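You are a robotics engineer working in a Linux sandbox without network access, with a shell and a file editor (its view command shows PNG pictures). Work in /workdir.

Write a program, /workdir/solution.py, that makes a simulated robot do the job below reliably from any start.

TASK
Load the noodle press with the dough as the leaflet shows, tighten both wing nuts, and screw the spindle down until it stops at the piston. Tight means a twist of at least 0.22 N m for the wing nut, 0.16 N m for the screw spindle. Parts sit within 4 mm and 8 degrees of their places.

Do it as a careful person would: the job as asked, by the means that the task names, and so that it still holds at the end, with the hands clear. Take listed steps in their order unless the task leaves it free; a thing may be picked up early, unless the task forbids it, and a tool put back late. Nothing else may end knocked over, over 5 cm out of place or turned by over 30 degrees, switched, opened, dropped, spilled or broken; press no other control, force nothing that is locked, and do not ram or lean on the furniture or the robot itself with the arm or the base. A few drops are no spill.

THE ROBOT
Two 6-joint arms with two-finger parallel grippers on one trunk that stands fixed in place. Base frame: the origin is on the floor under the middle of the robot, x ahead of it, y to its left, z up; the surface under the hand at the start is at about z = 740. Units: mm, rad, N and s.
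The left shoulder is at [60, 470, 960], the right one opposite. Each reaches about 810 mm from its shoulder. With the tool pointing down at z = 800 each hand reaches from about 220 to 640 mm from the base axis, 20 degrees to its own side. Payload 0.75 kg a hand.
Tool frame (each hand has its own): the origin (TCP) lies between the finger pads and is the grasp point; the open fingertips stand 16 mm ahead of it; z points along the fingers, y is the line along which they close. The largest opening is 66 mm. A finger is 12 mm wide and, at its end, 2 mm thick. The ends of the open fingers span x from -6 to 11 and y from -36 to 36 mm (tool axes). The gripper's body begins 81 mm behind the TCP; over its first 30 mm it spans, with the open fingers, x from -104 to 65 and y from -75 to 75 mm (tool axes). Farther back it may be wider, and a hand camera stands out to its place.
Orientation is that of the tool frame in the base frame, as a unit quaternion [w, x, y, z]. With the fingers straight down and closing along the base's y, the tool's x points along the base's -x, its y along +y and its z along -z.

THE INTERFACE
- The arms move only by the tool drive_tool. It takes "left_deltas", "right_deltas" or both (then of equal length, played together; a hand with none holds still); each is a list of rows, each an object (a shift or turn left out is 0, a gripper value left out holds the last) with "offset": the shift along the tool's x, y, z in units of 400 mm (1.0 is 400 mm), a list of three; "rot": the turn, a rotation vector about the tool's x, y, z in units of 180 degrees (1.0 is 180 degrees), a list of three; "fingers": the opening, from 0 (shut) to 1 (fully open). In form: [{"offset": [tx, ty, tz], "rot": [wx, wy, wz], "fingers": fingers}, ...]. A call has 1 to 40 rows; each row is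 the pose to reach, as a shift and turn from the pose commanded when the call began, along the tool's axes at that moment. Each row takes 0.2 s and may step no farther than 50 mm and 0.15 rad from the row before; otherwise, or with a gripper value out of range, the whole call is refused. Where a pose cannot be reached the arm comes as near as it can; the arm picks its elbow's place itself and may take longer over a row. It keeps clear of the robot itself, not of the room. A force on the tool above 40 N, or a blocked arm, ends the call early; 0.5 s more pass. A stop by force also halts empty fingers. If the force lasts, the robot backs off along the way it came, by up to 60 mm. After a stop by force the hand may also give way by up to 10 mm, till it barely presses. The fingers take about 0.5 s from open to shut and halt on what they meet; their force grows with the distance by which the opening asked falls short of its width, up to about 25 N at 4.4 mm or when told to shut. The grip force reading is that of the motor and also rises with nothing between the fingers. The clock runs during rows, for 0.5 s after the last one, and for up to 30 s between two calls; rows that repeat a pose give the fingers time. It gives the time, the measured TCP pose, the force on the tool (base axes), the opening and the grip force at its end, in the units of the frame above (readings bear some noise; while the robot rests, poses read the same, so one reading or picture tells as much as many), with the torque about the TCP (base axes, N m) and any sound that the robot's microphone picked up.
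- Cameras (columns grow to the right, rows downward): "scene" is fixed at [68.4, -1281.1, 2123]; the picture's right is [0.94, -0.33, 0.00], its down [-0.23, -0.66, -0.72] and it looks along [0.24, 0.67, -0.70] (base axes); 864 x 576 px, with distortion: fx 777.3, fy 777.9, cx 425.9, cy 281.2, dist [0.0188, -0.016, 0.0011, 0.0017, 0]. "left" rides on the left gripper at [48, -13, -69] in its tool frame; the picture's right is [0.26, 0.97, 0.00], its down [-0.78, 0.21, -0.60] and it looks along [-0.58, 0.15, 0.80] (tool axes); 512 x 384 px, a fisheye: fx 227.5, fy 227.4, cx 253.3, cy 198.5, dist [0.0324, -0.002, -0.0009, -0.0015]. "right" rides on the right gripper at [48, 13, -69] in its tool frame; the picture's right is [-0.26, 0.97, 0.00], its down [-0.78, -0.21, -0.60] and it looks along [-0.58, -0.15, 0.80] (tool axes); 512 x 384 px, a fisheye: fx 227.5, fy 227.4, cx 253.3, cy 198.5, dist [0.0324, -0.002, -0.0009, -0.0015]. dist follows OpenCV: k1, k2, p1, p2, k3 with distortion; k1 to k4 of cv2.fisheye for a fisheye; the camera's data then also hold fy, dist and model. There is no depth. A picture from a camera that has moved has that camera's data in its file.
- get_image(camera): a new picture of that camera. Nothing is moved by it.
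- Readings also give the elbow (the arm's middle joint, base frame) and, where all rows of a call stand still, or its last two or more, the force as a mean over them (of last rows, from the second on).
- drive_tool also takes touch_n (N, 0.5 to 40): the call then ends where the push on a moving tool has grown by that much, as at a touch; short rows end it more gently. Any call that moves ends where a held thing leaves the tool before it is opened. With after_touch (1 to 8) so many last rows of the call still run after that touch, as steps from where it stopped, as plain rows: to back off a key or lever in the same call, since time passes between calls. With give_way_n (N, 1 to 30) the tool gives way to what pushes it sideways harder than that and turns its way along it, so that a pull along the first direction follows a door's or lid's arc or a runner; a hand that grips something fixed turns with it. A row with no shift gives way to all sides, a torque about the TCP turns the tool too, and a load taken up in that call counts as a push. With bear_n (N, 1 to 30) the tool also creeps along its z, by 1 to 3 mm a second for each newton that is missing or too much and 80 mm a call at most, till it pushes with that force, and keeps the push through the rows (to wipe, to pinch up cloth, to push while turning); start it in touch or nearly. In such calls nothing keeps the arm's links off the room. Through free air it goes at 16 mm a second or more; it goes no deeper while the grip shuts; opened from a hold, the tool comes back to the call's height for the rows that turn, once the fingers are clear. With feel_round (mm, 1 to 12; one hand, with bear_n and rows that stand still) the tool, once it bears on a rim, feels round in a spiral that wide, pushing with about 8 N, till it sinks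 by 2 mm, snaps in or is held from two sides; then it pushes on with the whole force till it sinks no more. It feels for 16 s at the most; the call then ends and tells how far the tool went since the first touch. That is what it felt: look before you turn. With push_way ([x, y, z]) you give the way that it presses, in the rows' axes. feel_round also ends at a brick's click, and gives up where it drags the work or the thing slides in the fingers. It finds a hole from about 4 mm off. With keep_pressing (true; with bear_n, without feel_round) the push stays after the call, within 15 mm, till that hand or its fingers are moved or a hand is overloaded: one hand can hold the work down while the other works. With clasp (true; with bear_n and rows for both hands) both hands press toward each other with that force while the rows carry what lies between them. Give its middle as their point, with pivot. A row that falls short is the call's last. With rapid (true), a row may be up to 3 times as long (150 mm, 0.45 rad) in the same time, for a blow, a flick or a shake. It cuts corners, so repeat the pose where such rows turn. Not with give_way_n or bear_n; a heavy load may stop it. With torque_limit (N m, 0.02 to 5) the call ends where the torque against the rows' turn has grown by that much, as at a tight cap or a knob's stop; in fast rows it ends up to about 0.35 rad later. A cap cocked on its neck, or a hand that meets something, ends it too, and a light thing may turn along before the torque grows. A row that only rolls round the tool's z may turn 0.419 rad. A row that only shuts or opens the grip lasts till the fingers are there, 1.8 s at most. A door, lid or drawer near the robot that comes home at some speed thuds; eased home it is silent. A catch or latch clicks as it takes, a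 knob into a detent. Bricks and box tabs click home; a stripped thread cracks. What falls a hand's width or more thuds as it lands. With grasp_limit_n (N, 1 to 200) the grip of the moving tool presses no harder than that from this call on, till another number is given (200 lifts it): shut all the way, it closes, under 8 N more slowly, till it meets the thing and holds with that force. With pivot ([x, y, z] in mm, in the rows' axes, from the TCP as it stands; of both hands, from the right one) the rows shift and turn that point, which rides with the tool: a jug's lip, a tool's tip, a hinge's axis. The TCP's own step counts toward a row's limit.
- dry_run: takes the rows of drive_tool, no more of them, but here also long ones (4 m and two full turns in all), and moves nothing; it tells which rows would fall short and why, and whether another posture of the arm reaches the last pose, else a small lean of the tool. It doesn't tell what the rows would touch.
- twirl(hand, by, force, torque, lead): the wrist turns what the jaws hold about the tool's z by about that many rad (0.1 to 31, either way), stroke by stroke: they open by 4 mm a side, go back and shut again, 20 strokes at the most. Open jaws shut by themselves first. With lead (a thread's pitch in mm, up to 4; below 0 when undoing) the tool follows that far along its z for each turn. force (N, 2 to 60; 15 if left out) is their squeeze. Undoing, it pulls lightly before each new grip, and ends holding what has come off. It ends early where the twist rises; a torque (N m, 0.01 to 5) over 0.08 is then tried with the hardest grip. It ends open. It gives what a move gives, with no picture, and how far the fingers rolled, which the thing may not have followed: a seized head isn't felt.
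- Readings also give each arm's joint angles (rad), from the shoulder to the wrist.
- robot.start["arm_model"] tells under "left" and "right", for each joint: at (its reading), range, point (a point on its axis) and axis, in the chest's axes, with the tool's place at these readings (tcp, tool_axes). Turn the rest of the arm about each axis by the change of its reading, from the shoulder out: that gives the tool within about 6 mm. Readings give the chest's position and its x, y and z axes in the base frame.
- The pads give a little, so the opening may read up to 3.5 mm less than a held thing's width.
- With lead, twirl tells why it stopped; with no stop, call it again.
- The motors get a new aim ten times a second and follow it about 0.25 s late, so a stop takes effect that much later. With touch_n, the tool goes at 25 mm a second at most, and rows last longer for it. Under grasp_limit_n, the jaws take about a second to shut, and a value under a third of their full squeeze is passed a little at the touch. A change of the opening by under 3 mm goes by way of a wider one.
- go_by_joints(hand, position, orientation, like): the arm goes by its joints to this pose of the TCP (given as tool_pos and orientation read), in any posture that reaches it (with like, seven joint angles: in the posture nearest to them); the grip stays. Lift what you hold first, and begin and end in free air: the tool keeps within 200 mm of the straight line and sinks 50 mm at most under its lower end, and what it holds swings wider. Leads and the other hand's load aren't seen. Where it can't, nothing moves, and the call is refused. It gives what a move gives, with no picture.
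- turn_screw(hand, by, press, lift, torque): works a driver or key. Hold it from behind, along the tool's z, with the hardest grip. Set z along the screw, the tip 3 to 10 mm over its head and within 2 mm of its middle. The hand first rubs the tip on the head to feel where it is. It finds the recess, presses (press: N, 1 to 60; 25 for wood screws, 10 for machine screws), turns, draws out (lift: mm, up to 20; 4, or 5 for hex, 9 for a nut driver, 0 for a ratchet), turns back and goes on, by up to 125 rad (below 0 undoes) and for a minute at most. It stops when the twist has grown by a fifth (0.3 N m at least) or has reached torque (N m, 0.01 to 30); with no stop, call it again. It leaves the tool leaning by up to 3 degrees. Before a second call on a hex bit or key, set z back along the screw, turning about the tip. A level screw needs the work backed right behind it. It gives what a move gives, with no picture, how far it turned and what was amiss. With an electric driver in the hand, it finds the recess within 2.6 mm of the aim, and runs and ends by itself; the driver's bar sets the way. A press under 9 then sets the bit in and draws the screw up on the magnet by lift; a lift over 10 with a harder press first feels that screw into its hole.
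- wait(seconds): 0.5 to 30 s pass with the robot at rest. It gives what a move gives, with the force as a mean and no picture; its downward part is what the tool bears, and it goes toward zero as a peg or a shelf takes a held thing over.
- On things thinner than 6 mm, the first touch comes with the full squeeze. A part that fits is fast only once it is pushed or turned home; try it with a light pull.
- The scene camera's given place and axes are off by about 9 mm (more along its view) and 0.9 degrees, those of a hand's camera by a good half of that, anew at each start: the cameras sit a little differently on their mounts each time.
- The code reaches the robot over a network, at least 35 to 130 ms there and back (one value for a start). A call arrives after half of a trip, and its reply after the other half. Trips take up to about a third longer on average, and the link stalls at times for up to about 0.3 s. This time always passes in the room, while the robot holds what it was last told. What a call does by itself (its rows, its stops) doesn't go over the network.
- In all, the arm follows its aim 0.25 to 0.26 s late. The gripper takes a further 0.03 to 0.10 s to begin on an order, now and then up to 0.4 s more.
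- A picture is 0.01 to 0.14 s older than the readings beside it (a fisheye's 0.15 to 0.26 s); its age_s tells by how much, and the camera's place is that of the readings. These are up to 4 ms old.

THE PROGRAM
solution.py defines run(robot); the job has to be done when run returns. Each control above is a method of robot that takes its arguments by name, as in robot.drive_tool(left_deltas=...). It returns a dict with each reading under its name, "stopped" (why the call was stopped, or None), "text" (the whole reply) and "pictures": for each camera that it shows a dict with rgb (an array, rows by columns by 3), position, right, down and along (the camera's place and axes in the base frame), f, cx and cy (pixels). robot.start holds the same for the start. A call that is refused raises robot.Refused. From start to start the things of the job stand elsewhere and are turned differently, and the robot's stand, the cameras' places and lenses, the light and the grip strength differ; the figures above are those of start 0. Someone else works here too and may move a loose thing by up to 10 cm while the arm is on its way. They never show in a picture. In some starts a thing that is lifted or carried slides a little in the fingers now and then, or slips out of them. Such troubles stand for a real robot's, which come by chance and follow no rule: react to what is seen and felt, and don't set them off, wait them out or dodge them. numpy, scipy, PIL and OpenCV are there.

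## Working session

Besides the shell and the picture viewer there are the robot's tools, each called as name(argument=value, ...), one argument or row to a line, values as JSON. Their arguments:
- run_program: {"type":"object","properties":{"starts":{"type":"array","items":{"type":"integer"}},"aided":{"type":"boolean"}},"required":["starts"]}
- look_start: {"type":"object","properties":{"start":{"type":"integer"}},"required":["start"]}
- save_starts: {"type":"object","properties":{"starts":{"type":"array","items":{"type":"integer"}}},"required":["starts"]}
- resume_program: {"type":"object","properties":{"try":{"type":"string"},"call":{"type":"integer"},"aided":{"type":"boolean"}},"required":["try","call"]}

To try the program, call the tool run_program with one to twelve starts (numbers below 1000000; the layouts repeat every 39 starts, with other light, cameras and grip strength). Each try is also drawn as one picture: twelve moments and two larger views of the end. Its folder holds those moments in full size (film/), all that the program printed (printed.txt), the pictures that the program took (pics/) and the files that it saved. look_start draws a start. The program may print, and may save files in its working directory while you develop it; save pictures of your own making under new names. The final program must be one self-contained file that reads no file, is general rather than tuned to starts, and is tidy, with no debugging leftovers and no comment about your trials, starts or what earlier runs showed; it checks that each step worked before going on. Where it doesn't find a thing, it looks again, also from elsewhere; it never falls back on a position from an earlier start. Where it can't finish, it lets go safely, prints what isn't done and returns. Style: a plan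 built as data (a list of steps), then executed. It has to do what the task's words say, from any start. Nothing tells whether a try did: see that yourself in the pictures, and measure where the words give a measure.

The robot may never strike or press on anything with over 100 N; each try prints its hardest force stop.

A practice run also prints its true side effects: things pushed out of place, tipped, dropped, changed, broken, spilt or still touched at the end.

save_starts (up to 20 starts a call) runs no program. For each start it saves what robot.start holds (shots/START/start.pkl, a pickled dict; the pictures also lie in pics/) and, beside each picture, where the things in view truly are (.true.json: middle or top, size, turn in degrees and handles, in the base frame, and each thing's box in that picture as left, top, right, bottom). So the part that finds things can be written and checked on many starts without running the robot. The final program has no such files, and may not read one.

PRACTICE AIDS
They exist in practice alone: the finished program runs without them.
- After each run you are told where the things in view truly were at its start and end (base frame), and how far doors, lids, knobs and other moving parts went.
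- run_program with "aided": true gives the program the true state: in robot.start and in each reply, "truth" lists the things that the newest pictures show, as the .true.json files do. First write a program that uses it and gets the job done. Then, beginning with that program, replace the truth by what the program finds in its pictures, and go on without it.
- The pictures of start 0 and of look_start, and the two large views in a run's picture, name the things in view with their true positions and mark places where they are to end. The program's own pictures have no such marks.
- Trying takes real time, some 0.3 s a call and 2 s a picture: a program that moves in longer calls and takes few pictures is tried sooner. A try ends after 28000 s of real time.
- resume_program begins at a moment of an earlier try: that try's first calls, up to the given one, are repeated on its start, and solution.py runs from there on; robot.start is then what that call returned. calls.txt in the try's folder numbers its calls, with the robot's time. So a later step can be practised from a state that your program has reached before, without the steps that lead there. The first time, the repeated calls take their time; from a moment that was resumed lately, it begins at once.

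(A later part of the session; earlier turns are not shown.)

```bash
cd /workdir; cat job.py
```

```text
from geo import *
from kin import *
from est import *
from parts import *
from arm import *
from find import *
from world import *
from plan import *


# ---------------------------------------------------------------- the job

# Places of the left hand for a look over the table (x, y, z, yaw, lean); the right hand mirrors them.
SURVEY = ((330, 330, 1050, 0, 0), (540, 330, 1045, 0, 0.25), (470, 130, 1045, 1.05, 0.2),
          (430, 170, 1045, -0.17, 0.2), (340, 120, 1050, -0.26, 0), (430, 90, 1050, -1.48, 0.1))
TO_FIND = ('barrel', 'dough', 'disc', 'spindle', 'block', 'bar', 'piston', 'saucer', 'leaflet', 'nut 1', 'nut 2')
MOST_LEAD = np.array([8, 8, 0, 0, 0, 0.14])
OFFSETS = lattice((shift_of(X), 4, 33), (shift_of(Y), 4, 33))[:, :3]

# For each thread: the fingertips' height on its hub and the leeway in that, the opening and the lift between strokes,
# the part's height when it is home, and the twist that counts as tight.
Thread = namedtuple('Thread', 'pitch tips leeway opening lift end twist')
THREADS = {'nut': Thread(1.25, 200.0, 2.3, 52, 0, 195, 0.37), 'spindle': Thread(1.75, 254, 4.0, 44, 33, 177, 0.28)}
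STROKE_END, WRIST_END = 1.1, 2.9


def other(hand):
    return 'left' if hand == 'right' else 'right'


def rest_pose(hand):
    return pointing((330, 380 * SIDE[hand], 1050), 0)


class Job:
    def __init__(self, robot):
        self.told = {hand: inverse(read_pose(robot.start, hand)) @ Picture(robot.start['pictures'][hand]).told
                     for hand in SIDE}
        self.estimate = Estimate(self.told)
        self.body, self.world = Body(robot, self.estimate), World(self.estimate)
        self.resting, self.tight, self.home = set(), set(), None

    # ------------------------------------------------------------ moving

    def room(self):
        return Room(self.world.obstacles())

    def route(self, hand, end):
        world, body = self.world, self.body
        load = carry(world.hold, SKINS[kind_of(world.held)]) if world.hand == hand else None
        body.arms[hand].trim[:] = 0
        if body.arms[hand].adrift:
            body.anchor(hand)
        self.resting.discard(hand)
        body.follow({hand: plan_route(self.room(), hand, body.aimed(hand), end, body.width(hand), load) + [end]})

    def rest(self, hand):
        if hand not in self.resting:
            self.route(hand, rest_pose(hand))
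            self.resting.add(hand)

    def travel(self, hand, end):
        self.rest(other(hand))
        self.route(hand, end)

    def open(self, hand, opening=OPEN):
        if abs(self.body.width(hand) - opening) > 2:
            self.body.grip([hand], opening)

    def rise(self, hand, height=RISE):
        self.body.line(hand, lifted(self.body.aimed(hand), height), 9.0)

    # ------------------------------------------------------------ looking

    def find_cameras(self):
        """See where each hand's camera sits, from the fingers wide open and half shut."""
        body = self.body
        body.grip(SIDE, 32)
        narrow = {hand: body.look(hand) for hand in SIDE}
        body.grip(SIDE, OPEN)
        for hand in SIDE:
            wide = body.look(hand) if self.resting else body.first_views[hand]
            tool, share = find_mount([wide, narrow[hand]], inverse(self.told[hand]))
            if share < SURE:
                self.clear()
                raise Trouble('the fingers of the %s hand are not to be made out' % hand)
            self.estimate.set_mount(hand, inverse(tool))

    def views_from(self, hand, poses):
        views = []
        for pose in poses:
            self.travel(hand, pose)
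            self.open(hand)
            views.append(self.body.look(hand))
        return views

    def overview(self, shift=(0, 0, 0)):
        return [view for hand, side in SIDE.items() for view in self.views_from(hand, [
            pointing(np.array([x, side * y, z]) + shift, side * yaw, lean, bearing(hand, (x, side * y)))
            for x, y, z, yaw, lean in SURVEY])]

    def find_stand(self, views):
        world, count = self.world, len(SURVEY)
        if not any(world.find('stand', [views[k]], views) for k in (count - 1, -1, 3, count + 3)):
            raise Trouble('the stand is not to be seen')
        for view in world.best_views(views, 'stand')[:9]:
            world.sight(view, 'stand')

    def survey(self):
        """Look over the table, learn the arms' errors from the stand, and find all the things."""
        world = self.world
        self.clear()
        views = self.overview((-30, 0, 20) if world.slots else (0, 0, 0))
        self.find_stand(views)
        self.home = world.slots['stand']
        world.edge = table_edge(world.sights(views, 'stand'), world.at('stand')[0, 3] - 70)
        for name in TO_FIND:
            world.find(name, views)
        for name in SEATS:
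            self.locate(name)

    def views_round(self, pose, distance):
        """Views of a place on the table from several sides, by the nearer hand."""
        place = np.r_[pose[:2, 3], TABLE]
        hand = min(SIDE, key=lambda hand: np.linalg.norm(place - shoulder(hand)))
        return self.views_from(hand, viewpoints(self.room(), hand, place, distance, 0.42))

    def locate(self, name):
        """Look for a thing that is missing: first round where it was last seen, then all over the table.

        A nut is so small that it takes a closer look to tell how it lies.
        """
        world = self.world
        if name in world.things():
            return
        if name == 'stand':
            return self.find_stand(self.overview((-20, 0, 30)))
        for near in (True, False) if name in world.last_seen else (False,):
            views = self.views_round(world.last_seen[name], 220.0) if near else self.overview((-20, 0, 30))
            if views and world.find(name, views) and (
                    kind_of(name) != 'nut' or world.find(name, views + self.views_round(world.at(name), 70.0))):
                return
        raise Trouble('the %s is not to be seen' % name)

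    def confirm(self, view, name, shift):
        """Take in where a thing on the table is now, unless it is hidden; it is lost if not near its last place."""
        world, pose = self.world, self.world.at(name)
        if world.shown(view, name) < 12:
            return
        for doubt in (shift, 3 * shift):
            world.expect_at(name, pose, doubt, doubt / (100 if name == 'stand' else 40))
            if world.sight(view, name) > SURE:
                return
        world.lose(name)

    def check_hold(self, view):
        if not self.world.sight_held(view):
            raise Trouble('the %s is not to be made out in the fingers' % self.world.held)

    def line_up(self, hand):
        view = self.body.look(hand)
        if self.world.hand == hand:
            self.check_hold(view)
        if self.world.shown(view, 'stand') > 60:
            self.confirm(view, 'stand', 1.5)
        return view

    def vantage(self, hand, pose):
        """A pose over the press; or one beside it, if from there the fingers and their load hide less of the stand."""
        def shown(option):
            return world.shown(self.body.imagine(hand, option), 'stand')

        world, room = self.world, self.room()
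        if shown(pose) > 85:
            return pose
        ways = [k * way for way in (pose[:3, 1], np.cross(pose[:3, 1], Z)) for k in (-45, 45)]
        return max([pose] + [option for option in (nudge(pose, shift_of(way + 15 * Z)) for way in ways)
                             if room.merit(hand, [option], self.body.width(hand)) > 7
                             and room.round(carry(option @ world.hold, SKINS[kind_of(world.held)])) > 12], key=shown)

    # ------------------------------------------------------------ taking and placing

    def take(self, name, plan):
        """Take a part up from where it lies."""
        world, body, hand, grip = self.world, self.body, plan.hand, plan.grip
        if hand is None:
            world.lose(name, 'lies where no hand can take hold of it')
        pose = world.at(name) @ plan.turn
        world.riders.pop(name, None)
        world.expect_at(name, pose, 1, 0.001)

        def target():
            return off_table(world.at(name) @ plan.grasp, grip.floor)

        self.travel(hand, lifted(target(), RISE))
        self.open(hand, grip.opening)
        self.confirm(body.look(hand), name, 3.5)
        body.settle(hand, target(), 2.5, 2.0, RISE - 5)
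        self.confirm(body.look(hand), name, 1.5)
        miss = gap(body.tool(hand), target())
        if math.hypot(*miss[:2]) > 2.2 or abs(miss[2]) > 1.8:
            body.settle(hand, target(), 1.8, 1.5)
        if name == 'disc' and pose[2, 3] < TABLE + 10:
            body.touch_down(hand)
        hold = squared(inverse(body.tool(hand)) @ world.at(name), grip)
        body.grip([hand], 0, grip.force)
        if not grip.width - 5 < body.width(hand) < grip.width + 3:
            body.grip([hand], grip.opening)
            world.lose(name)
        hold[1, 3] -= carry(hold, Z * (grip.tips + 5))[1]
        world.take_hold(hand, name, grip, hold)
        self.rise(hand)
        self.check_hold(body.look(hand))

    def fetch(self, name):
        """Take a part so that it can be fitted; if no hand can, first move the stand, or the part to a better place."""
        world = self.world
        plan = plan_carry(world.things(), name)
        at_hand = bool(plan.hand or plan_carry(world.things(), name, to_seat=False).hand)
        if not at_hand or (name == 'disc' and plan.merit < 0):
            if corners := plan_way_aside(world.things(), world.riders, world.edge, name, at_hand):
                self.slide(corners)
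                plan = plan_carry(world.things(), name)
        if plan.hand is None or (kind_of(name) == 'nut' and plan.grip.crosswise):
            self.take(name, plan_carry(world.things(), name, LAST_RESORT, to_seat=False))
            self.set_down()
            plan = plan_carry(world.things(), name)
        self.take(name, plan)

    def let_go(self):
        """Open the fingers and draw them off; gives the hand and where the part was let go."""
        world, body, hand, grip = self.world, self.body, self.world.hand, self.world.grip
        pose = body.tool(hand) @ world.hold
        body.grip([hand], grip.release)
        if body.width(hand) < (grip.width + grip.release) / 2:
            body.grip([hand], 0, grip.force)
            raise Trouble('the fingers have no room to open')
        world.hand = world.held = None
        return hand, pose

    def set_down(self, keep_off=None):
        """Stand the held part on the table: well aside of some points, or else where it can be taken to be fitted.

        Where the hold doesn't allow that, it is let go on the table aslant, to rock upright or to lie there.
        """
        world, hand, name, things = self.world, self.world.hand, self.world.held, self.world.things()
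        for slant in (0, 0.3, -0.3, 0.8, -0.8, 1.57, -1.57, 2.1, -2.1):
            if places := list(itertools.islice(free_places(world.obstacles(), name, hand, world.hold, slant, world.edge,
                                                           200 if keep_off is None else 400, keep_off), 25)):
                break
        else:
            raise Trouble('there is no free place for the ' + name)
        place, tool = next((entry for entry in places if keep_off is None and SEATS[name].on in things
                            and plan_carry({**things, name: entry[0]}, name, 2.0).hand), places[0])
        pose = tool @ world.hold
        self.travel(hand, lifted(tool, RISE))
        world.sight_held(self.body.look(hand))
        self.body.settle(hand, lifted(pose, -1) @ inverse(world.hold), 6.0, 2.5, RISE - 5)
        self.let_go()
        world.expect_at(name, place, 2, 0.05)
        self.rise(hand)
        self.confirm(self.body.look(hand), name, 2.5)

    def empty_hands(self):
        if self.world.held:
            self.set_down()

    def insert(self, name):
        """Bring the held part over its seat and lower it in; where it stands on the rim, lift it and try beside."""
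        world, body, hand, seat = self.world, self.body, self.world.hand, SEATS[name]
        planned = world.hold
        merit, yaw = plan_put(self.room(), world.things(), name, hand, world.grip, planned)
        if merit < -2:
            raise Trouble('the %s is held so that it cannot be fitted' % name)

        def part(height, aside=0 * Z):
            slip = 0 if name == 'bar' else yaw_of(inverse(planned) @ world.hold)
            return nudge(seat_pose(world.things(), name, height, yaw + slip), shift_of(aside))

        def tool(height, aside=0 * Z):
            return part(height, aside) @ inverse(world.hold)

        over = tool(seat.entry + 25)
        lookout = self.vantage(hand, over)
        self.travel(hand, lookout)
        self.line_up(hand)
        if lookout is not over:
            self.travel(hand, tool(seat.entry + 25))
        above, bias, spread = max(seat.entry, seat.release) + 9, np.zeros(3), np.linalg.norm(OFFSETS, axis=1)
        chance = np.exp(-(spread / 0.8) ** 2 / 2) + 0.04 * np.exp(-(spread / 2.5) ** 2 / 2)
        for count in range(18):
            if count % 3 == 0:
                body.alight(hand, tool(above))
                body.learn(hand, 0.5 if count == 0 else 0.2)
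                self.line_up(hand)
            if seat.release > seat.entry:
                body.settle(hand, tool(seat.release), 0.7, 1.3, downward=4.0)
                return
            aim = OFFSETS[cv2.GaussianBlur(chance.reshape(33, 33), (0, 0), 2.5).argmax()]
            body.alight(hand, tool(seat.entry - 6.5, aim + bias), 15.0)
            reached = gap(body.tool(hand) @ world.hold, part(seat.entry))[:3]
            if reached[2] < -2.5:
                self.check_hold(body.look(hand))
                pose = body.tool(hand) @ world.hold
                if gap(pose, part(seat.entry))[2] < -2.5 and tilt_of(pose) < 0.1:
                    body.line(hand, tool(seat.release, aim + bias), 5.0)
                    return
            chance *= 1 - 0.85 * (np.linalg.norm(OFFSETS - reached * [1, 1, 0], axis=1) < seat.play)
            bias += 0.4 * (aim - reached) * [1, 1, 0]
            body.line(hand, lifted(body.aimed(hand), 15.0))
        raise Trouble('the %s does not go in' % name)

    def on_seat(self, name, height, like):
        """A part's pose in the stand's frame when it is at that height on its seat, turned as in a given pose."""
        back = inverse(self.world.at('stand'))
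        return back @ seat_pose(self.world.things(), name, height, yaw_of(back @ like))

    def sits(self, name, view, height):
        """Whether a view shows a part on its seat at about that height."""
        world, seat = self.world, SEATS[name]
        spin = 0.001 if name in ROUND else 0.005 if name == 'bar' else 0.08
        if not world.sight_rider(view, name, spin):
            return False
        pose, want = world.riders[name], self.on_seat(name, height, world.at(name))
< truncated lines 325-327 >
...) > seat.play + aside or abs(miss[2]) > 3.5 * blur or tilt_of(pose) > lean:
            return False
        if kind_of(name) not in THREADS:
            world.riders[name] = nudge(want, shift_of(np.clip(miss[:3], -seat.play, seat.play) * [1, 1, 0]))
        return True

    def check_seat(self, name, height, proofs=1):
        """See in so many views that a part sits on its seat: from where the last hand is, and from other sides.

        A disc that lies aslant looks level from some sides, so each view that shows it amiss calls for one more.
        """
        world, expected, amiss = self.world, self.world.riders[name], None
        hand = 'right' if 'left' in self.resting else 'left'
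        for pose in [None] + viewpoints(self.room(), hand, world.at(name)[:3, 3], 110.0, 0.2):
            if pose is not None:
                self.travel(hand, pose)
                self.open(hand)
            world.riders[name] = expected
            if self.sits(name, self.line_up(hand), height):
                proofs -= 1
            elif world.riders[name] is not expected:
                amiss, proofs = world.riders[name], proofs + (name == 'disc')
            if not proofs:
                return
        if amiss is None:
            world.lose(name)
        world.riders[name] = amiss
        raise Misplaced('the %s does not sit right' % name)

    def off_seat(self, name):
        """How far a part's middle is from where it belongs."""
        middle, seated = SKINS[kind_of(name)].mean(axis=0), seat_pose(self.world.things(), name, SEATS[name].rest, 0)
        return carry(self.world.at(name), middle) - carry(seated, middle)

    def suppose_seated(self, name):
        seated = self.on_seat(name, SEATS[name].rest, self.world.at(name))
        self.world.forget(name)
        self.world.riders[name] = seated

    def press_flat(self, high):
        """With shut fingers, press down the high side of the disc that has lodged aslant in the ring."""
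        world, body = self.world, self.body
        hand, poke = plan_poke(Room(world.things(), 'disc'), carry(world.at('stand'), Z * (LEDGE + 4)) + 17 * high)
        poke = inverse(world.at('stand')) @ poke
        self.travel(hand, lifted(world.at('stand') @ poke, 50))
        self.line_up(hand)
        body.grip([hand], 0, 15)
        body.settle(hand, lifted(world.at('stand') @ poke, 18), 1.5, 2.5)
        for step in (-3 * Z, -3 * Z - 4 * high, 50 * Z):
            body.line(hand, nudge(world.at('stand') @ poke, shift_of(step)), 4.0)
        self.open(hand)

    def has_fallen_home(self, name):
        """Whether a part has by itself come to sit on its seat; a disc that has lodged there is helped in."""
        world, rest = self.world, SEATS[name].rest
        if name in world.slots and abs(world.at(name)[2, 2]) > 0.99 and np.linalg.norm(self.off_seat(name)) < 4:
            self.suppose_seated(name)
        if name in world.riders:
            with contextlib.suppress(Misplaced):
                self.check_seat(name, rest, 2)
                return True
        self.locate(name)
        miss = self.off_seat(name)
        if name != 'disc' or math.hypot(*miss[:2]) > 10 or not -4 < miss[2] < 14:
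            return False
        self.press_flat(unit(miss * [1, 1, 0]))
        self.suppose_seated(name)
        self.check_seat(name, rest, 2)
        return True

    def load(self, name):
        """Bring a part to its seat on the press."""
        world, seat = self.world, SEATS[name]
        self.locate('stand')
        if world.held != name:
            self.locate(name)
            if self.has_fallen_home(name):
                return
            self.fetch(name)
        self.insert(name)
        hand, pose = self.let_go()
        world.riders[name] = self.on_seat(name, seat.rest, pose)
        self.rise(hand)
        self.check_seat(name, seat.rest)

    # ------------------------------------------------------------ sliding the press

    def slide(self, corners):
        """Take the stand by both posts and slide it along a way, bearing most of its weight."""
        world, body = self.world, self.body
        grasps = plan_holds(world.things(), world.riders, corners)
        if grasps is None:
            raise Trouble('there is no room to take hold of the stand')
        for hand in SIDE:
            self.rest(hand)
            self.open(hand, POST_OPENING)
        for hand in SIDE:
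            self.route(hand, world.at('stand') @ grasps[hand] @ frame(-Z * BACK_OFF))
            self.line_up(hand)
            body.line(hand, world.at('stand') @ grasps[hand], 9.0)
        corners = [world.at('stand'), *corners[1:]]
        body.grip(SIDE, 0)
        posts = {hand: carry(inverse(body.tool(hand)) @ corners[0], (0, side * STUD_SPACING, 135))
                 for hand, side in SIDE.items()}

        def felt():
            left, right = (carry(body.tool(hand), posts[hand]) for hand in SIDE)
            return upright(*(left + right)[:2] / 2, TABLE, math.atan2(right[0] - left[0], left[1] - right[1]))

        def pull(poses):
            body.follow({hand: [pose @ grasps[hand] for pose in poses + poses[-1:]] for hand in SIDE})

        try:
            if not all(9 < body.width(hand) < 17 for hand in SIDE):
                raise Trouble('the fingers have missed a post')
            borne, lead = [lifted(pose, 6) for pose in corners], np.zeros(6)
            pull(slide_path(corners[:1] + borne[:1], 3.0) + slide_path(borne))
            for _ in range(4):
                miss = gap(felt(), corners[-1])
                if (math.hypot(*miss[:2]) < 2.5 and abs(miss[5]) < 0.035) or max(map(body.force, SIDE)) > 19:
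                    break
                lead = np.clip(lead - np.clip(0.8 * miss, -MOST_LEAD / 2, MOST_LEAD / 2), -MOST_LEAD, MOST_LEAD)
                pull([nudge(borne[-1], lead)] * 2)
            pull([lifted(nudge(corners[-1], lead * height / 6), height) for height in (4, 2, 0)])
        finally:
            world.expect_at('stand', felt(), 3, 0.04)
            body.grip(SIDE, POST_OPENING)
            body.follow({hand: between(body.aimed(hand), body.aimed(hand) @ frame(-Z * BACK_OFF), 5) for hand in SIDE})
        for hand in SIDE:
            self.confirm(body.look(hand), 'stand', 3.0)

    def draw_near(self):
        """Slide the press to where the right hand can stand upright over the screws."""
        world = self.world
        self.empty_hands()
        for name in ('stand', *SMALL_PARTS, 'spindle'):
            self.locate(name)
        if in_screwing_reach(world.at('stand'), 4.0):
            return
        corners, blockers = plan_work_spot(world.things(), world.riders, world.edge)
        if corners is None:
            raise Trouble('there is no free place for the press within reach')
        for name in blockers:
            self.take(name, plan_carry(world.things(), name, LAST_RESORT, ['right'], to_seat=False))
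            self.set_down(swept(corners))
        self.slide(corners)
        if not in_screwing_reach(world.at('stand'), 4.0):
            raise Trouble('the press is not yet within reach')

    def push_home(self):
        """Slide the press back to where it stood."""
        world = self.world
        if self.home is None:
            return
        self.empty_hands()
        self.locate('stand')
        for slack in (4, 6, 15):
            home, things = self.estimate.pose(self.home), world.things()
            miss = gap(things['stand'], home)
            if math.hypot(*miss[:2]) < slack and abs(miss[5]) < slack / 60:
                return
            others = [name for name in world.slots if name != 'stand']
            ways = ways_between(things['stand'], home)
            self.slide(min(ways, key=lambda corners: len(in_the_way(things, others, corners))))

    # ------------------------------------------------------------ screwing

    def wrist(self):
        return read_joints(self.body.reply, 'right')[5]

    def twist(self):
        return self.body.reply['right_wrist_torque'][2]

    def tighten(self, thread, idle):
        """Turn on in small steps with the hardest grip; gives whether the twist has become enough."""
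        body = self.body
        body.grip(['right'], 0)
        while self.wrist() < WRIST_END:
            short = idle + thread.twist - self.twist()
            if short < 0:
                body.roll('right', -0.02)
                return True
            body.roll('right', float(np.clip(short / 2, 0.03, 0.12)))
        return False

    def screw_grasp(self, name, leaning=False):
        """The right hand's pose on the hub of a part, upright on its thread or leaning as seen, to begin a stroke."""
        part, tips = self.world.at(name), TABLE + THREADS[kind_of(name)].tips
        axis = part if leaning else seat_pose(self.world.things(), name, 0, 0)
        x, y, _ = carry(axis, Z * (tips + 8 - axis[2, 3]))
        poses = [upright(x, y, tips, yaw_of(part) + half) @ pinch(0, 0, 0, pad=0.5) for half in (0, math.pi)]
        best_start = STROKE_END - 0.75 * math.pi + self.estimate.offsets('right')[5]
        return min(poses, key=lambda pose: abs(joints_for('right', pose)[5] - best_start))

    def stroke(self, name, idles):
        """Grip a part's hub and turn it to the end of a stroke, or till it is tight; gives whether it is."""
        world, body, thread, first = self.world, self.body, THREADS[kind_of(name)], len(idles) == 1
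        grasp = self.screw_grasp(name, first)
        miss = gap(body.tool('right'), grasp)
        if math.hypot(*miss[:2]) > 1.7 or abs(miss[2]) > thread.leeway or abs(miss[5]) > 0.25:
            body.settle('right', grasp, 1.2, 0.7 * thread.leeway, max(miss[2] - 4, 10))
        body.grip(['right'], 0, 15)
        if not 13 < body.width('right') < 22:
            raise Trouble('the fingers have missed the ' + name)
        if np.linalg.norm(gap(grasp, self.screw_grasp(name))[:2]) > 1.5:
            body.line('right', self.screw_grasp(name))
        start, before, tight = self.wrist(), world.at(name), False
        if body.roll('right', STROKE_END - start, torque_limit=0.12):
            tight = self.tighten(thread, np.median(idles))
        else:
            idles.append(self.twist())
        turned = self.wrist() - start
        height = before[2, 3] - TABLE - thread.pitch * turned / (2 * math.pi)
        world.riders[name] = self.on_seat(name, height, nudge(before, spin_of(-turned * Z)))
        body.grip(['right'], thread.opening)
        return tight

    def screw(self, name):
        """Turn a part down its thread in half turns until it is tight."""
        world, body, hand, thread, idles = self.world, self.body, 'right', THREADS[kind_of(name)], [0.1]
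        self.locate('stand')
        if name not in world.riders:
            self.load(name)
        elif name in self.tight:
            with contextlib.suppress(Misplaced):
                return self.check_seat(name, thread.end)
        self.travel(hand, lifted(self.screw_grasp(name), 35))
        self.open(hand, thread.opening)
        for count in range(26):
            if (count == 0 or count % 3 == 1) and not world.sight_rider(self.line_up(hand), name, 0.08):
                world.lose(name)
            if self.stroke(name, idles):
                self.tight.add(name)
                self.rise(hand)
                return self.check_seat(name, thread.end)
            if thread.lift or gap(body.tool(hand), self.screw_grasp(name))[2] < -thread.leeway:
                self.rise(hand, max(thread.lift, 10))
            body.roll(hand, joints_for(hand, self.screw_grasp(name))[5] - joints_for(hand, body.aimed(hand))[5])
        raise Trouble('the %s does not become tight' % name)

    # ------------------------------------------------------------ ending and mending

    def clear(self):
        for hand in SIDE:
            self.rest(hand)

    def recover(self, trouble):
        """Take the hands off the work after a step has gone wrong, and note what has been let fall."""
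        world, body = self.world, self.body
        if world.held and (isinstance(trouble, Slipped) or body.width(world.hand) < world.grip.width - 7):
            name, pose = world.held, body.tool(world.hand) @ world.hold
            world.last_seen[name], world.hand, world.held = upright(*pose[:2, 3], TABLE, yaw_of(pose)), None, None
            with contextlib.suppress(KeyError, Misplaced):
                seated = self.on_seat(name, SEATS[name].rest, pose)
                if np.linalg.norm(gap(world.at('stand') @ seated, pose)[:2]) < 10:
                    world.riders[name] = seated
        for hand in SIDE.keys() - self.resting:
            if world.hand != hand and (body.reply[hand + '_finger_force'] > 5 or body.width(hand) < 25):
                body.grip([hand], min(max(body.width(hand) + 12, 34), OPEN))
            higher = lifted(body.aimed(hand), 25.0)
            if higher[2, 3] < 1035 and stretch(hand, higher) < 601:
                body.line(hand, higher, 9.0)

    def attempt(self, words, action, *arguments):
        """Do a step, with several tries; gives whether it is done."""
        trouble = None
        for count in range(9):
            try:
                if trouble:
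                    self.recover(trouble)
                    if count > 1:
                        self.empty_hands()
                action(self, *arguments)
                return True
            except Exception as new:
                trouble = new
                print('While trying to %s: %s.' % (words, trouble))
        return False


PLAN = [
    ('find where the cameras sit on the hands', Job.find_cameras),
    ('find the press and its parts', Job.survey),
    ('lay the disc in the ring', Job.load, 'disc'),
    ('stand the barrel on the disc', Job.load, 'barrel'),
    ('put the dough into the barrel', Job.load, 'dough'),
    ('set the piston on the dough', Job.load, 'piston'),
    ('slide the press within reach for screwing', Job.draw_near),
    ('lay the bridge bar on the posts', Job.load, 'bar'),
    ('set the first wing nut on its stud', Job.load, 'nut 1'),
    ('tighten the first wing nut', Job.screw, 'nut 1'),
    ('set the second wing nut on its stud', Job.load, 'nut 2'),
    ('tighten the second wing nut', Job.screw, 'nut 2'),
    ('set the spindle into the bar', Job.load, 'spindle'),
    ('screw the spindle down to the piston', Job.screw, 'spindle'),
]
ENDING = [
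    ('slide the press back to its place', Job.push_home),
    ('take the hands clear', Job.clear),
]


def run(robot):
    """Work through the plan as far as it goes, and through the ending in any case."""
    job = Job(robot)
    undone = list(itertools.dropwhile(lambda step: job.attempt(*step), PLAN))
    undone += [step for step in ENDING if not job.attempt(*step)]
    if undone:
        print('Not done: %s.' % '; '.join(words for words, *_ in undone))
    else:
        print('The press is loaded, and the wing nuts and the spindle are tight.')
```

```bash
cd /workdir; sed -n 1,265p plan.py
```

```text
from geo import *
from kin import *
from parts import *
from arm import *


# ---------------------------------------------------------------- room to move

PLATE = box(IRON, (-500, -640, 0), (197, 640, 862))
TENT = Hull(DOUGH, [(x, y, z) for y in (-212, 212) for x, z in ((-98, 0), (75, 268), (100, 0))])
AMPLE, LAST_RESORT, RISE = 12.0, -32.0, 35.0


@functools.lru_cache(None)
def hand_shape(hand, width):
    """The gripper with its camera and wrist: the faces of each convex piece, and points on their edges."""
    y = -13 * SIDE[hand]
    solids = [solid for solid in fingers_shape(width) if isinstance(solid, Hull)][::2]
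    solids += [box(FINGER, (-27, k * (width / 2 + 7), -80), (28, k * (width / 2 + 27), -41)) for k in (-1, 1)]
    solids += [box(FINGER, low, high) for low, high in (
        ((-25, -75, -105), (25, 75, -76)), ((25, y - 15, -98), (66, y + 15, -72)),
        ((-38, -38, -235), (38, 38, -85)), ((-113, -25, -145), (-35, 25, -97)))]
    firsts = np.cumsum([0] + [len(solid.faces) for solid in solids[:-1]])
    return np.vstack([solid.faces for solid in solids]), firsts, skin(solids, 40.0)


def over_table(hand, pose, width):
    """How near the gripper comes to the table, its fingertips counting as 10 mm shorter."""
    edges = hand_shape(hand, round(width))[2]
    return (carry(pose, edges)[:, 2] - TABLE + 10 * (edges[:, 2] > 0)).min()


def comfort(hand, pose, far=597.0):
    """How easily an arm holds a pose: zero at best, and very low where it can't."""
    q, span = np.abs(joints_for(hand, pose)), stretch(hand, pose)
    if not (215 < span < far and q[1] < 1.185 and q[3] < 2.72 and 0.25 < q[4] < 2.1 and q[5] < 2.72):
        return -999.0
    return -0.7 * q[3] - 0.2 * q[5] - max(0.0, span - 560) / 15 - 40 * max(0.0, q[1] - 1.1)


class Room:
    """All that a hand has to keep clear of."""

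    def __init__(self, things, *skip):
        self.points = np.vstack([-1e3 * Z] + [carry(pose, SKINS[kind_of(name)]) for name, pose in things.items()
                                              if name not in skip + ('leaflet',)])
        self.tree = cKDTree(self.points)
        self.walls = [PLATE.faces] + ([TENT.faces @ inverse(things['leaflet'])] if 'leaflet' in things else [])

    def off_walls(self, points):
        return min((points @ faces[:, :3].T + faces[:, 3]).max(axis=1).min() for faces in self.walls)

    def round(self, points, far=30.0):
        """How near some points come to anything but the table."""
        return min(self.tree.query(points, distance_upper_bound=far)[0].min(), self.off_walls(points), far)

    def round_hand(self, hand, pose, width):
        """How near the gripper and the forearm come to anything; the fingertips may come close to the table."""
        faces, firsts, edges = hand_shape(hand, round(width))
        points = carry(inverse(pose), self.points)
        points = points[(points[:, 2] < 40) & (np.abs(points[:, 1]) < 100) & (np.abs(points[:, 0] + 25) < 115)]
        depths = np.maximum.reduceat(points @ faces[:, :3].T + faces[:, 3], firsts, axis=1)
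        elbow, wrist = chain(hand, joints_for(hand, pose))[1][2:4]
        return min(depths.min(initial=25.0), self.off_walls(carry(pose, edges)), over_table(hand, pose, width),
                   self.round(np.linspace(wrist, elbow, 8), 70.0) - 42)

    def merit(self, hand, poses, width):
        """How good some poses are to pass through, by the least room and the least comfort among them."""
        ease = min(comfort(hand, pose, 601) for pose in poses)
        return ease if ease < -99 else ease / 2 + min([AMPLE] + [self.round_hand(hand, pose, width) for pose in poses])


def eased(poses, shift=38.0, spin=0.125):
    """Where along a list of poses, from 0 to 1, the rows lie that start and end gently."""
    steps = np.array([gap(b, a) for a, b in zip(poses, poses[1:])])
    cost = np.maximum(np.linalg.norm(steps[:, :3], axis=1) / shift, np.linalg.norm(steps[:, 3:], axis=1) / spin)
    run = np.r_[0, np.cumsum(cost + 1e-6)]
    count = np.arange(1, math.ceil(run[-1]) + 4)
    speed = np.minimum(np.minimum(count, count[::-1]), 3)
    return np.interp(np.cumsum(speed) / speed.sum() * run[-1], run, np.linspace(0, 1, len(poses)))


ARCHES = list(itertools.product((0, 25, 50, 110, 190, 300), (0, 110, 240), (0, 130), (0, 130, 240, -130, -240)))


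def arch(hand, start, end, height, back, inward, front):
    """Rows along a curve in the joints' space; it bulges up, back along the tool, inward, and at its end along x."""
    def handle(pose, front):
        rise = min(max(start[2, 3], end[2, 3]) + height - pose[2, 3], 2.5 * height)
        outward = unit((pose[:3, 3] - shoulder(hand)) * [1, 1, 0])
        return nudge(pose, shift_of(rise * Z - back * pose[:3, 2] - front * X - inward * outward))

    def along(times):
        weights = [((1 - t) ** 3, 3 * t * (1 - t) ** 2, 3 * t * t * (1 - t), t ** 3) for t in times]
        return [chain(hand, joints)[0] for joints in weights @ knots]

    knots = np.array([joints_for(hand, pose) for pose in (start, handle(start, 0), handle(end, front), end)])
    return along(eased(along(np.linspace(0, 1, 25))))


def plan_route(room, hand, start, end, width, load=None):
    """Rows along a low arch that leaves room for the hand and for the points of its load, slower where it is tight."""
    def room_at(pose):
        q, points = np.abs(joints_for(hand, pose)), None if load is None else carry(pose, load)
        free = np.inf if load is None else min(room.round(points), points[:, 2].min() - TABLE)
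        strained = q[1] > 1.21 or q[4] < 0.12 or max(q[3], q[5]) > 2.9
        return min(free, room.round_hand(hand, pose, width)) - 99 * strained

    def cost(bulge):
        return np.abs(bulge) @ ((1, 1, 1, 1.5) if load is None else (2, 1.5, 0.7, 0.5)) / 70

    ends, best = [(pose, min(room_at(pose), 13.0)) for pose in (start, end)], (-np.inf, None, None, None)
    fewest = len(arch(hand, start, end, 0, 0, 0, 0))
    for bulge in sorted(ARCHES, key=cost):
        if -cost(bulge) < best[0]:
            break
        poses = arch(hand, start, end, *bulge)
        frees = [room_at(pose) for pose in poses]
        needs = [min(22.0, *(free - 1 + 0.12 * np.linalg.norm(gap(pose, other)[:3]) for other, free in ends))
                 for pose in poses]
        spare = min(np.subtract(frees, needs))
        merit = min(spare, 0) - cost(bulge) - max(len(poses) - fewest - 8, 0) / 10
        best = max(best, (merit, spare, poses, frees), key=lambda entry: entry[0])
    _, spare, poses, frees = best
    if spare < -12 and min(frees) < 5:
        raise Trouble('no clear way for the %s hand' % hand)
    return [row for a, b, free in zip([start] + poses, poses, frees)
            for row in between(a, b, rows_needed(a, b, max(2 * free - 10, 10), 1))]


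def viewpoints(room, hand, place, distance, best_lean):
    """Poses from which a hand's camera sees a place, each from another side."""
    toward, poses = bearing(hand, place), []
    for swing, aside in ((0, 0), (1.3, -0.7), (-1.3, 0.7)):
        leans = sorted(np.arange(0.2, 1.0, 0.1), key=lambda lean: abs(lean - best_lean))
        for lean, back in itertools.product(leans, (distance, distance + 60, distance + 120)):
            pose = pointing(place, toward + swing, lean, toward + aside) @ frame(-Z * back)
            if comfort(hand, pose) > -99 and room.round_hand(hand, pose, OPEN) > 22:
                poses.append(pose)
                break
    return poses


# ---------------------------------------------------------------- how each part is held, and where it goes

# Heights are those of the fingertips over a part's foot; cost is how much less a grip is liked;
# askew is the most by which the pads leave a part leaning toward one of them, in degrees.
Grip = namedtuple('Grip', 'tips ahead width opening release force ways leans floor cost along crosswise askew',
                  defaults=((-63, 63), 1.0, 0, 0, False, 5))
GRIPS = {
    'disc': [Grip(-3, 11.5, 53, 66, 63, 200, 24, (-49, 35), -1.5),
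             Grip(0, 11.5, 48, 62, 63, 200, 24, (-49, 35), cost=5, along=16)],
    'barrel': [Grip(50, 8, 53.6, 66, 62, 200, 24, (-77, 77))],
    'dough': [Grip(29, 8, 44, 62, 53, 15, 24, (-77, 77))],
    'piston': [Grip(27, 8, 17.8, 42, 28, 200, 24, (-112, 112)), Grip(11, 10, 48.2, 64, 58, 200, 24, (133, 161))],
    'bar': [Grip(2, 11, 25, 46, 38, 200, 2)],
    'nut': [Grip(3, 10, 17.7, 40, 34, 200, 2), Grip(9, 10, 39, 56, 52, 15, 2, (-119, 119), 0.0, 9, crosswise=True),
            Grip(16, 10, 39, 56, 52, 15, 2, (126, 234), 0.0, 9, crosswise=True)],
    'spindle': [Grip(68, 6, 18, 44, 34, 200, 2), Grip(72, 6, 12.8, 40, 30, 200, 2, cost=6.5, along=26, askew=18),
                Grip(33, 8, 12, 34, 28, 200, 2, (-77, 77), cost=14, crosswise=True)],
}

# A seat lies y aside of the middle of the thing it is on. Heights over the table are those of a part's foot:
# where it enters, where it is let go, and where it comes to rest.
Seat = namedtuple('Seat', 'on y entry release rest play yaws')
ANY_YAW = np.radians(np.arange(-180, 180, 10))
SEATS = {
    'disc': Seat('stand', 0, RING_TOP, RING_TOP + 4.5, LEDGE, 1.2, ANY_YAW),
    'barrel': Seat('stand', 0, RING_TOP, 85.5, 87, 0.9, ANY_YAW),
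    'dough': Seat('barrel', 0, 157, 138, 87, 2.5, ANY_YAW),
    'piston': Seat('barrel', 0, 157, 134, 132, 0.9, ANY_YAW),
    'bar': Seat('stand', 0, STUD_TOP, SHOULDER - 0.5, SHOULDER, 0.9, np.radians([-90, 90])),
    'nut 1': Seat('stand', STUD_SPACING, STUD_TOP, 201, 202, 0.8, np.radians([-120, -90, -60])),
    'nut 2': Seat('stand', -STUD_SPACING, STUD_TOP, 201, 202, 0.8, np.radians([60, 90, 120])),
    'spindle': Seat('bar', 0, 201, 187, 188, 1.0, ANY_YAW),
}
Carry = namedtuple('Carry', 'merit hand grip turn grasp yaw', defaults=[None] * 5)


def pinch(tips, ahead, lean, side=0.0, pad=4.0):
    """The tool's pose on a thing's axis: fingertips at that height, closing along y, leant about y and then about x."""
    axes = turn(X * side) @ pointing((0, 0, 0), 0, lean)[:3, :3]
    lowest = min((axes @ [x, 0, 15.3])[2] for x in (-1, 9))
    return frame(Z * (tips - lowest + 14 * abs(side)) - axes @ [pad, 0, ahead] * [1, 1, 0], axes)


def squared(hold, grip):
    """A hold after the pads have turned the part as nearly square to them as they do."""
    askew, pads = math.asin(hold[1, 2]), frame((4, 0, grip.ahead))
    excess = askew - np.clip(askew, *np.radians([-grip.askew, grip.askew]))
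    return pads @ frame(axes=turn(unit(np.cross(Y, hold[:3, 2])) * excess)) @ inverse(pads) @ hold


def off_table(pose, floor):
    """The tool's pose, raised as far as its fingertips need to be that high over the table."""
    return lifted(pose, max(0.0, TABLE + floor - carry(pose, [(-1, 0, 15.3), (9, 0, 15.3)])[:, 2].min()))


def seat_pose(things, name, height, yaw):
    """A part's pose at that height over its seat."""
    stand, seat = things['stand'], SEATS[name]
    x, y, _ = carry(inverse(stand), things[seat.on][:3, 3])
    return stand @ upright(x, y + seat.y, height, yaw)


def plan_put(room, things, name, hand, grip, hold):
    """The best turn of a held part on its seat, after its merit."""
    seat = SEATS[name]
    heights = seat.release + 6, seat.release + RISE, seat.entry + 25
    return max((room.merit(hand, [seat_pose(things, name, height, yaw) @ inverse(hold) for height in heights],
                           grip.release), yaw) for yaw in seat.yaws)


def like_turns(name, ways):
    """The turns that leave a part as it looks: about its axis, and for some end over end."""
    turns = [upright(0, 0, 0, 2 * math.pi * k / ways) for k in range(ways)]
    if name in ('disc', 'barrel', 'dough'):
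        turns += [frame(Z * SHAPES[name][0].length, turn(X * math.pi)) @ spin for spin in turns]
    return turns


def plan_carry(things, name, least=-16.0, hands=tuple(SIDE), to_seat=True):
    """The hand and the grasp that leave the most room where a part is taken and where it goes, with the least lean."""
    room, best = Room(things, name), Carry(least)
    options = [(grip.cost + abs(wrap(lean, 360)) / 12 + 1.5 * (lean > 10) + abs(side) / 2.5,
                *np.radians([lean, side]), grip)
               for grip in GRIPS[kind_of(name)] for lean in range(grip.leans[0], grip.leans[1] + 1, 7)
               for side in range(-18, 19, 6) if abs(side) <= grip.askew or not (to_seat or name in ROUND)]
    for (cost, lean, side, grip), hand in itertools.product(sorted(options, key=lambda option: option[0]), hands):
        if AMPLE - cost < best.merit + 0.5:
            break
        turns = like_turns(name, grip.ways)
        spot = upright(-np.sign(lean) * grip.along, 0, 0, grip.crosswise * math.pi / 2)
        grasp = spot @ pinch(grip.tips, grip.ahead, lean, side)
        takes = [off_table(things[name] @ like @ grasp, grip.floor) for like in turns]
        merits = np.array([room.merit(hand, [pose, lifted(pose, RISE)], grip.opening)
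                           if pose[2, 2] < -0.3 and abs(pose[2, 1]) < 0.5 else -999 for pose in takes])
        if merits.max() > max(best.merit + cost, 0):
            if to_seat:
                merit, yaw = plan_put(room, things, name, hand, grip, inverse(grasp))
                roll = joints_for(hand, seat_pose(things, name, SEATS[name].entry, yaw) @ grasp)[5]
            else:
                merit, yaw, roll = np.clip(over_table(hand, STANDING @ grasp, OPEN) - 6, 1, AMPLE), 0.0, 0.0
            k = np.argmax(merits - [0.5 * abs(joints_for(hand, pose)[5] - roll) + 20 * abs(pose[2, 1])
                                    for pose in takes])
            if min(merit, merits[k]) > max(best.merit + cost, 0):
                best = Carry(min(merit, merits[k]) - cost, hand, grip, turns[k], grasp, yaw)
    return best


def plan_poke(room, place):
    """The hand, and the pose with the most room and the least lean, to touch a place with shut fingertips."""
    options = [(hand, upright(*place, yaw) @ pinch(0, 15.3, lean), lean)
               for hand in SIDE for yaw in ANY_YAW for lean in np.linspace(-0.75, 0.75, 7)]
    merits = [room.merit(hand, [lifted(pose, 12), lifted(pose, 50)], 0) - 4 * abs(lean)
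              for hand, pose, lean in options]
    if max(merits) < -4:
        raise Trouble('there is no room for the fingers in the ring')
    return options[np.argmax(merits)][:2]


# ---------------------------------------------------------------- sliding the press

POST_OPENING, BACK_OFF = 38.0, 45.0
```

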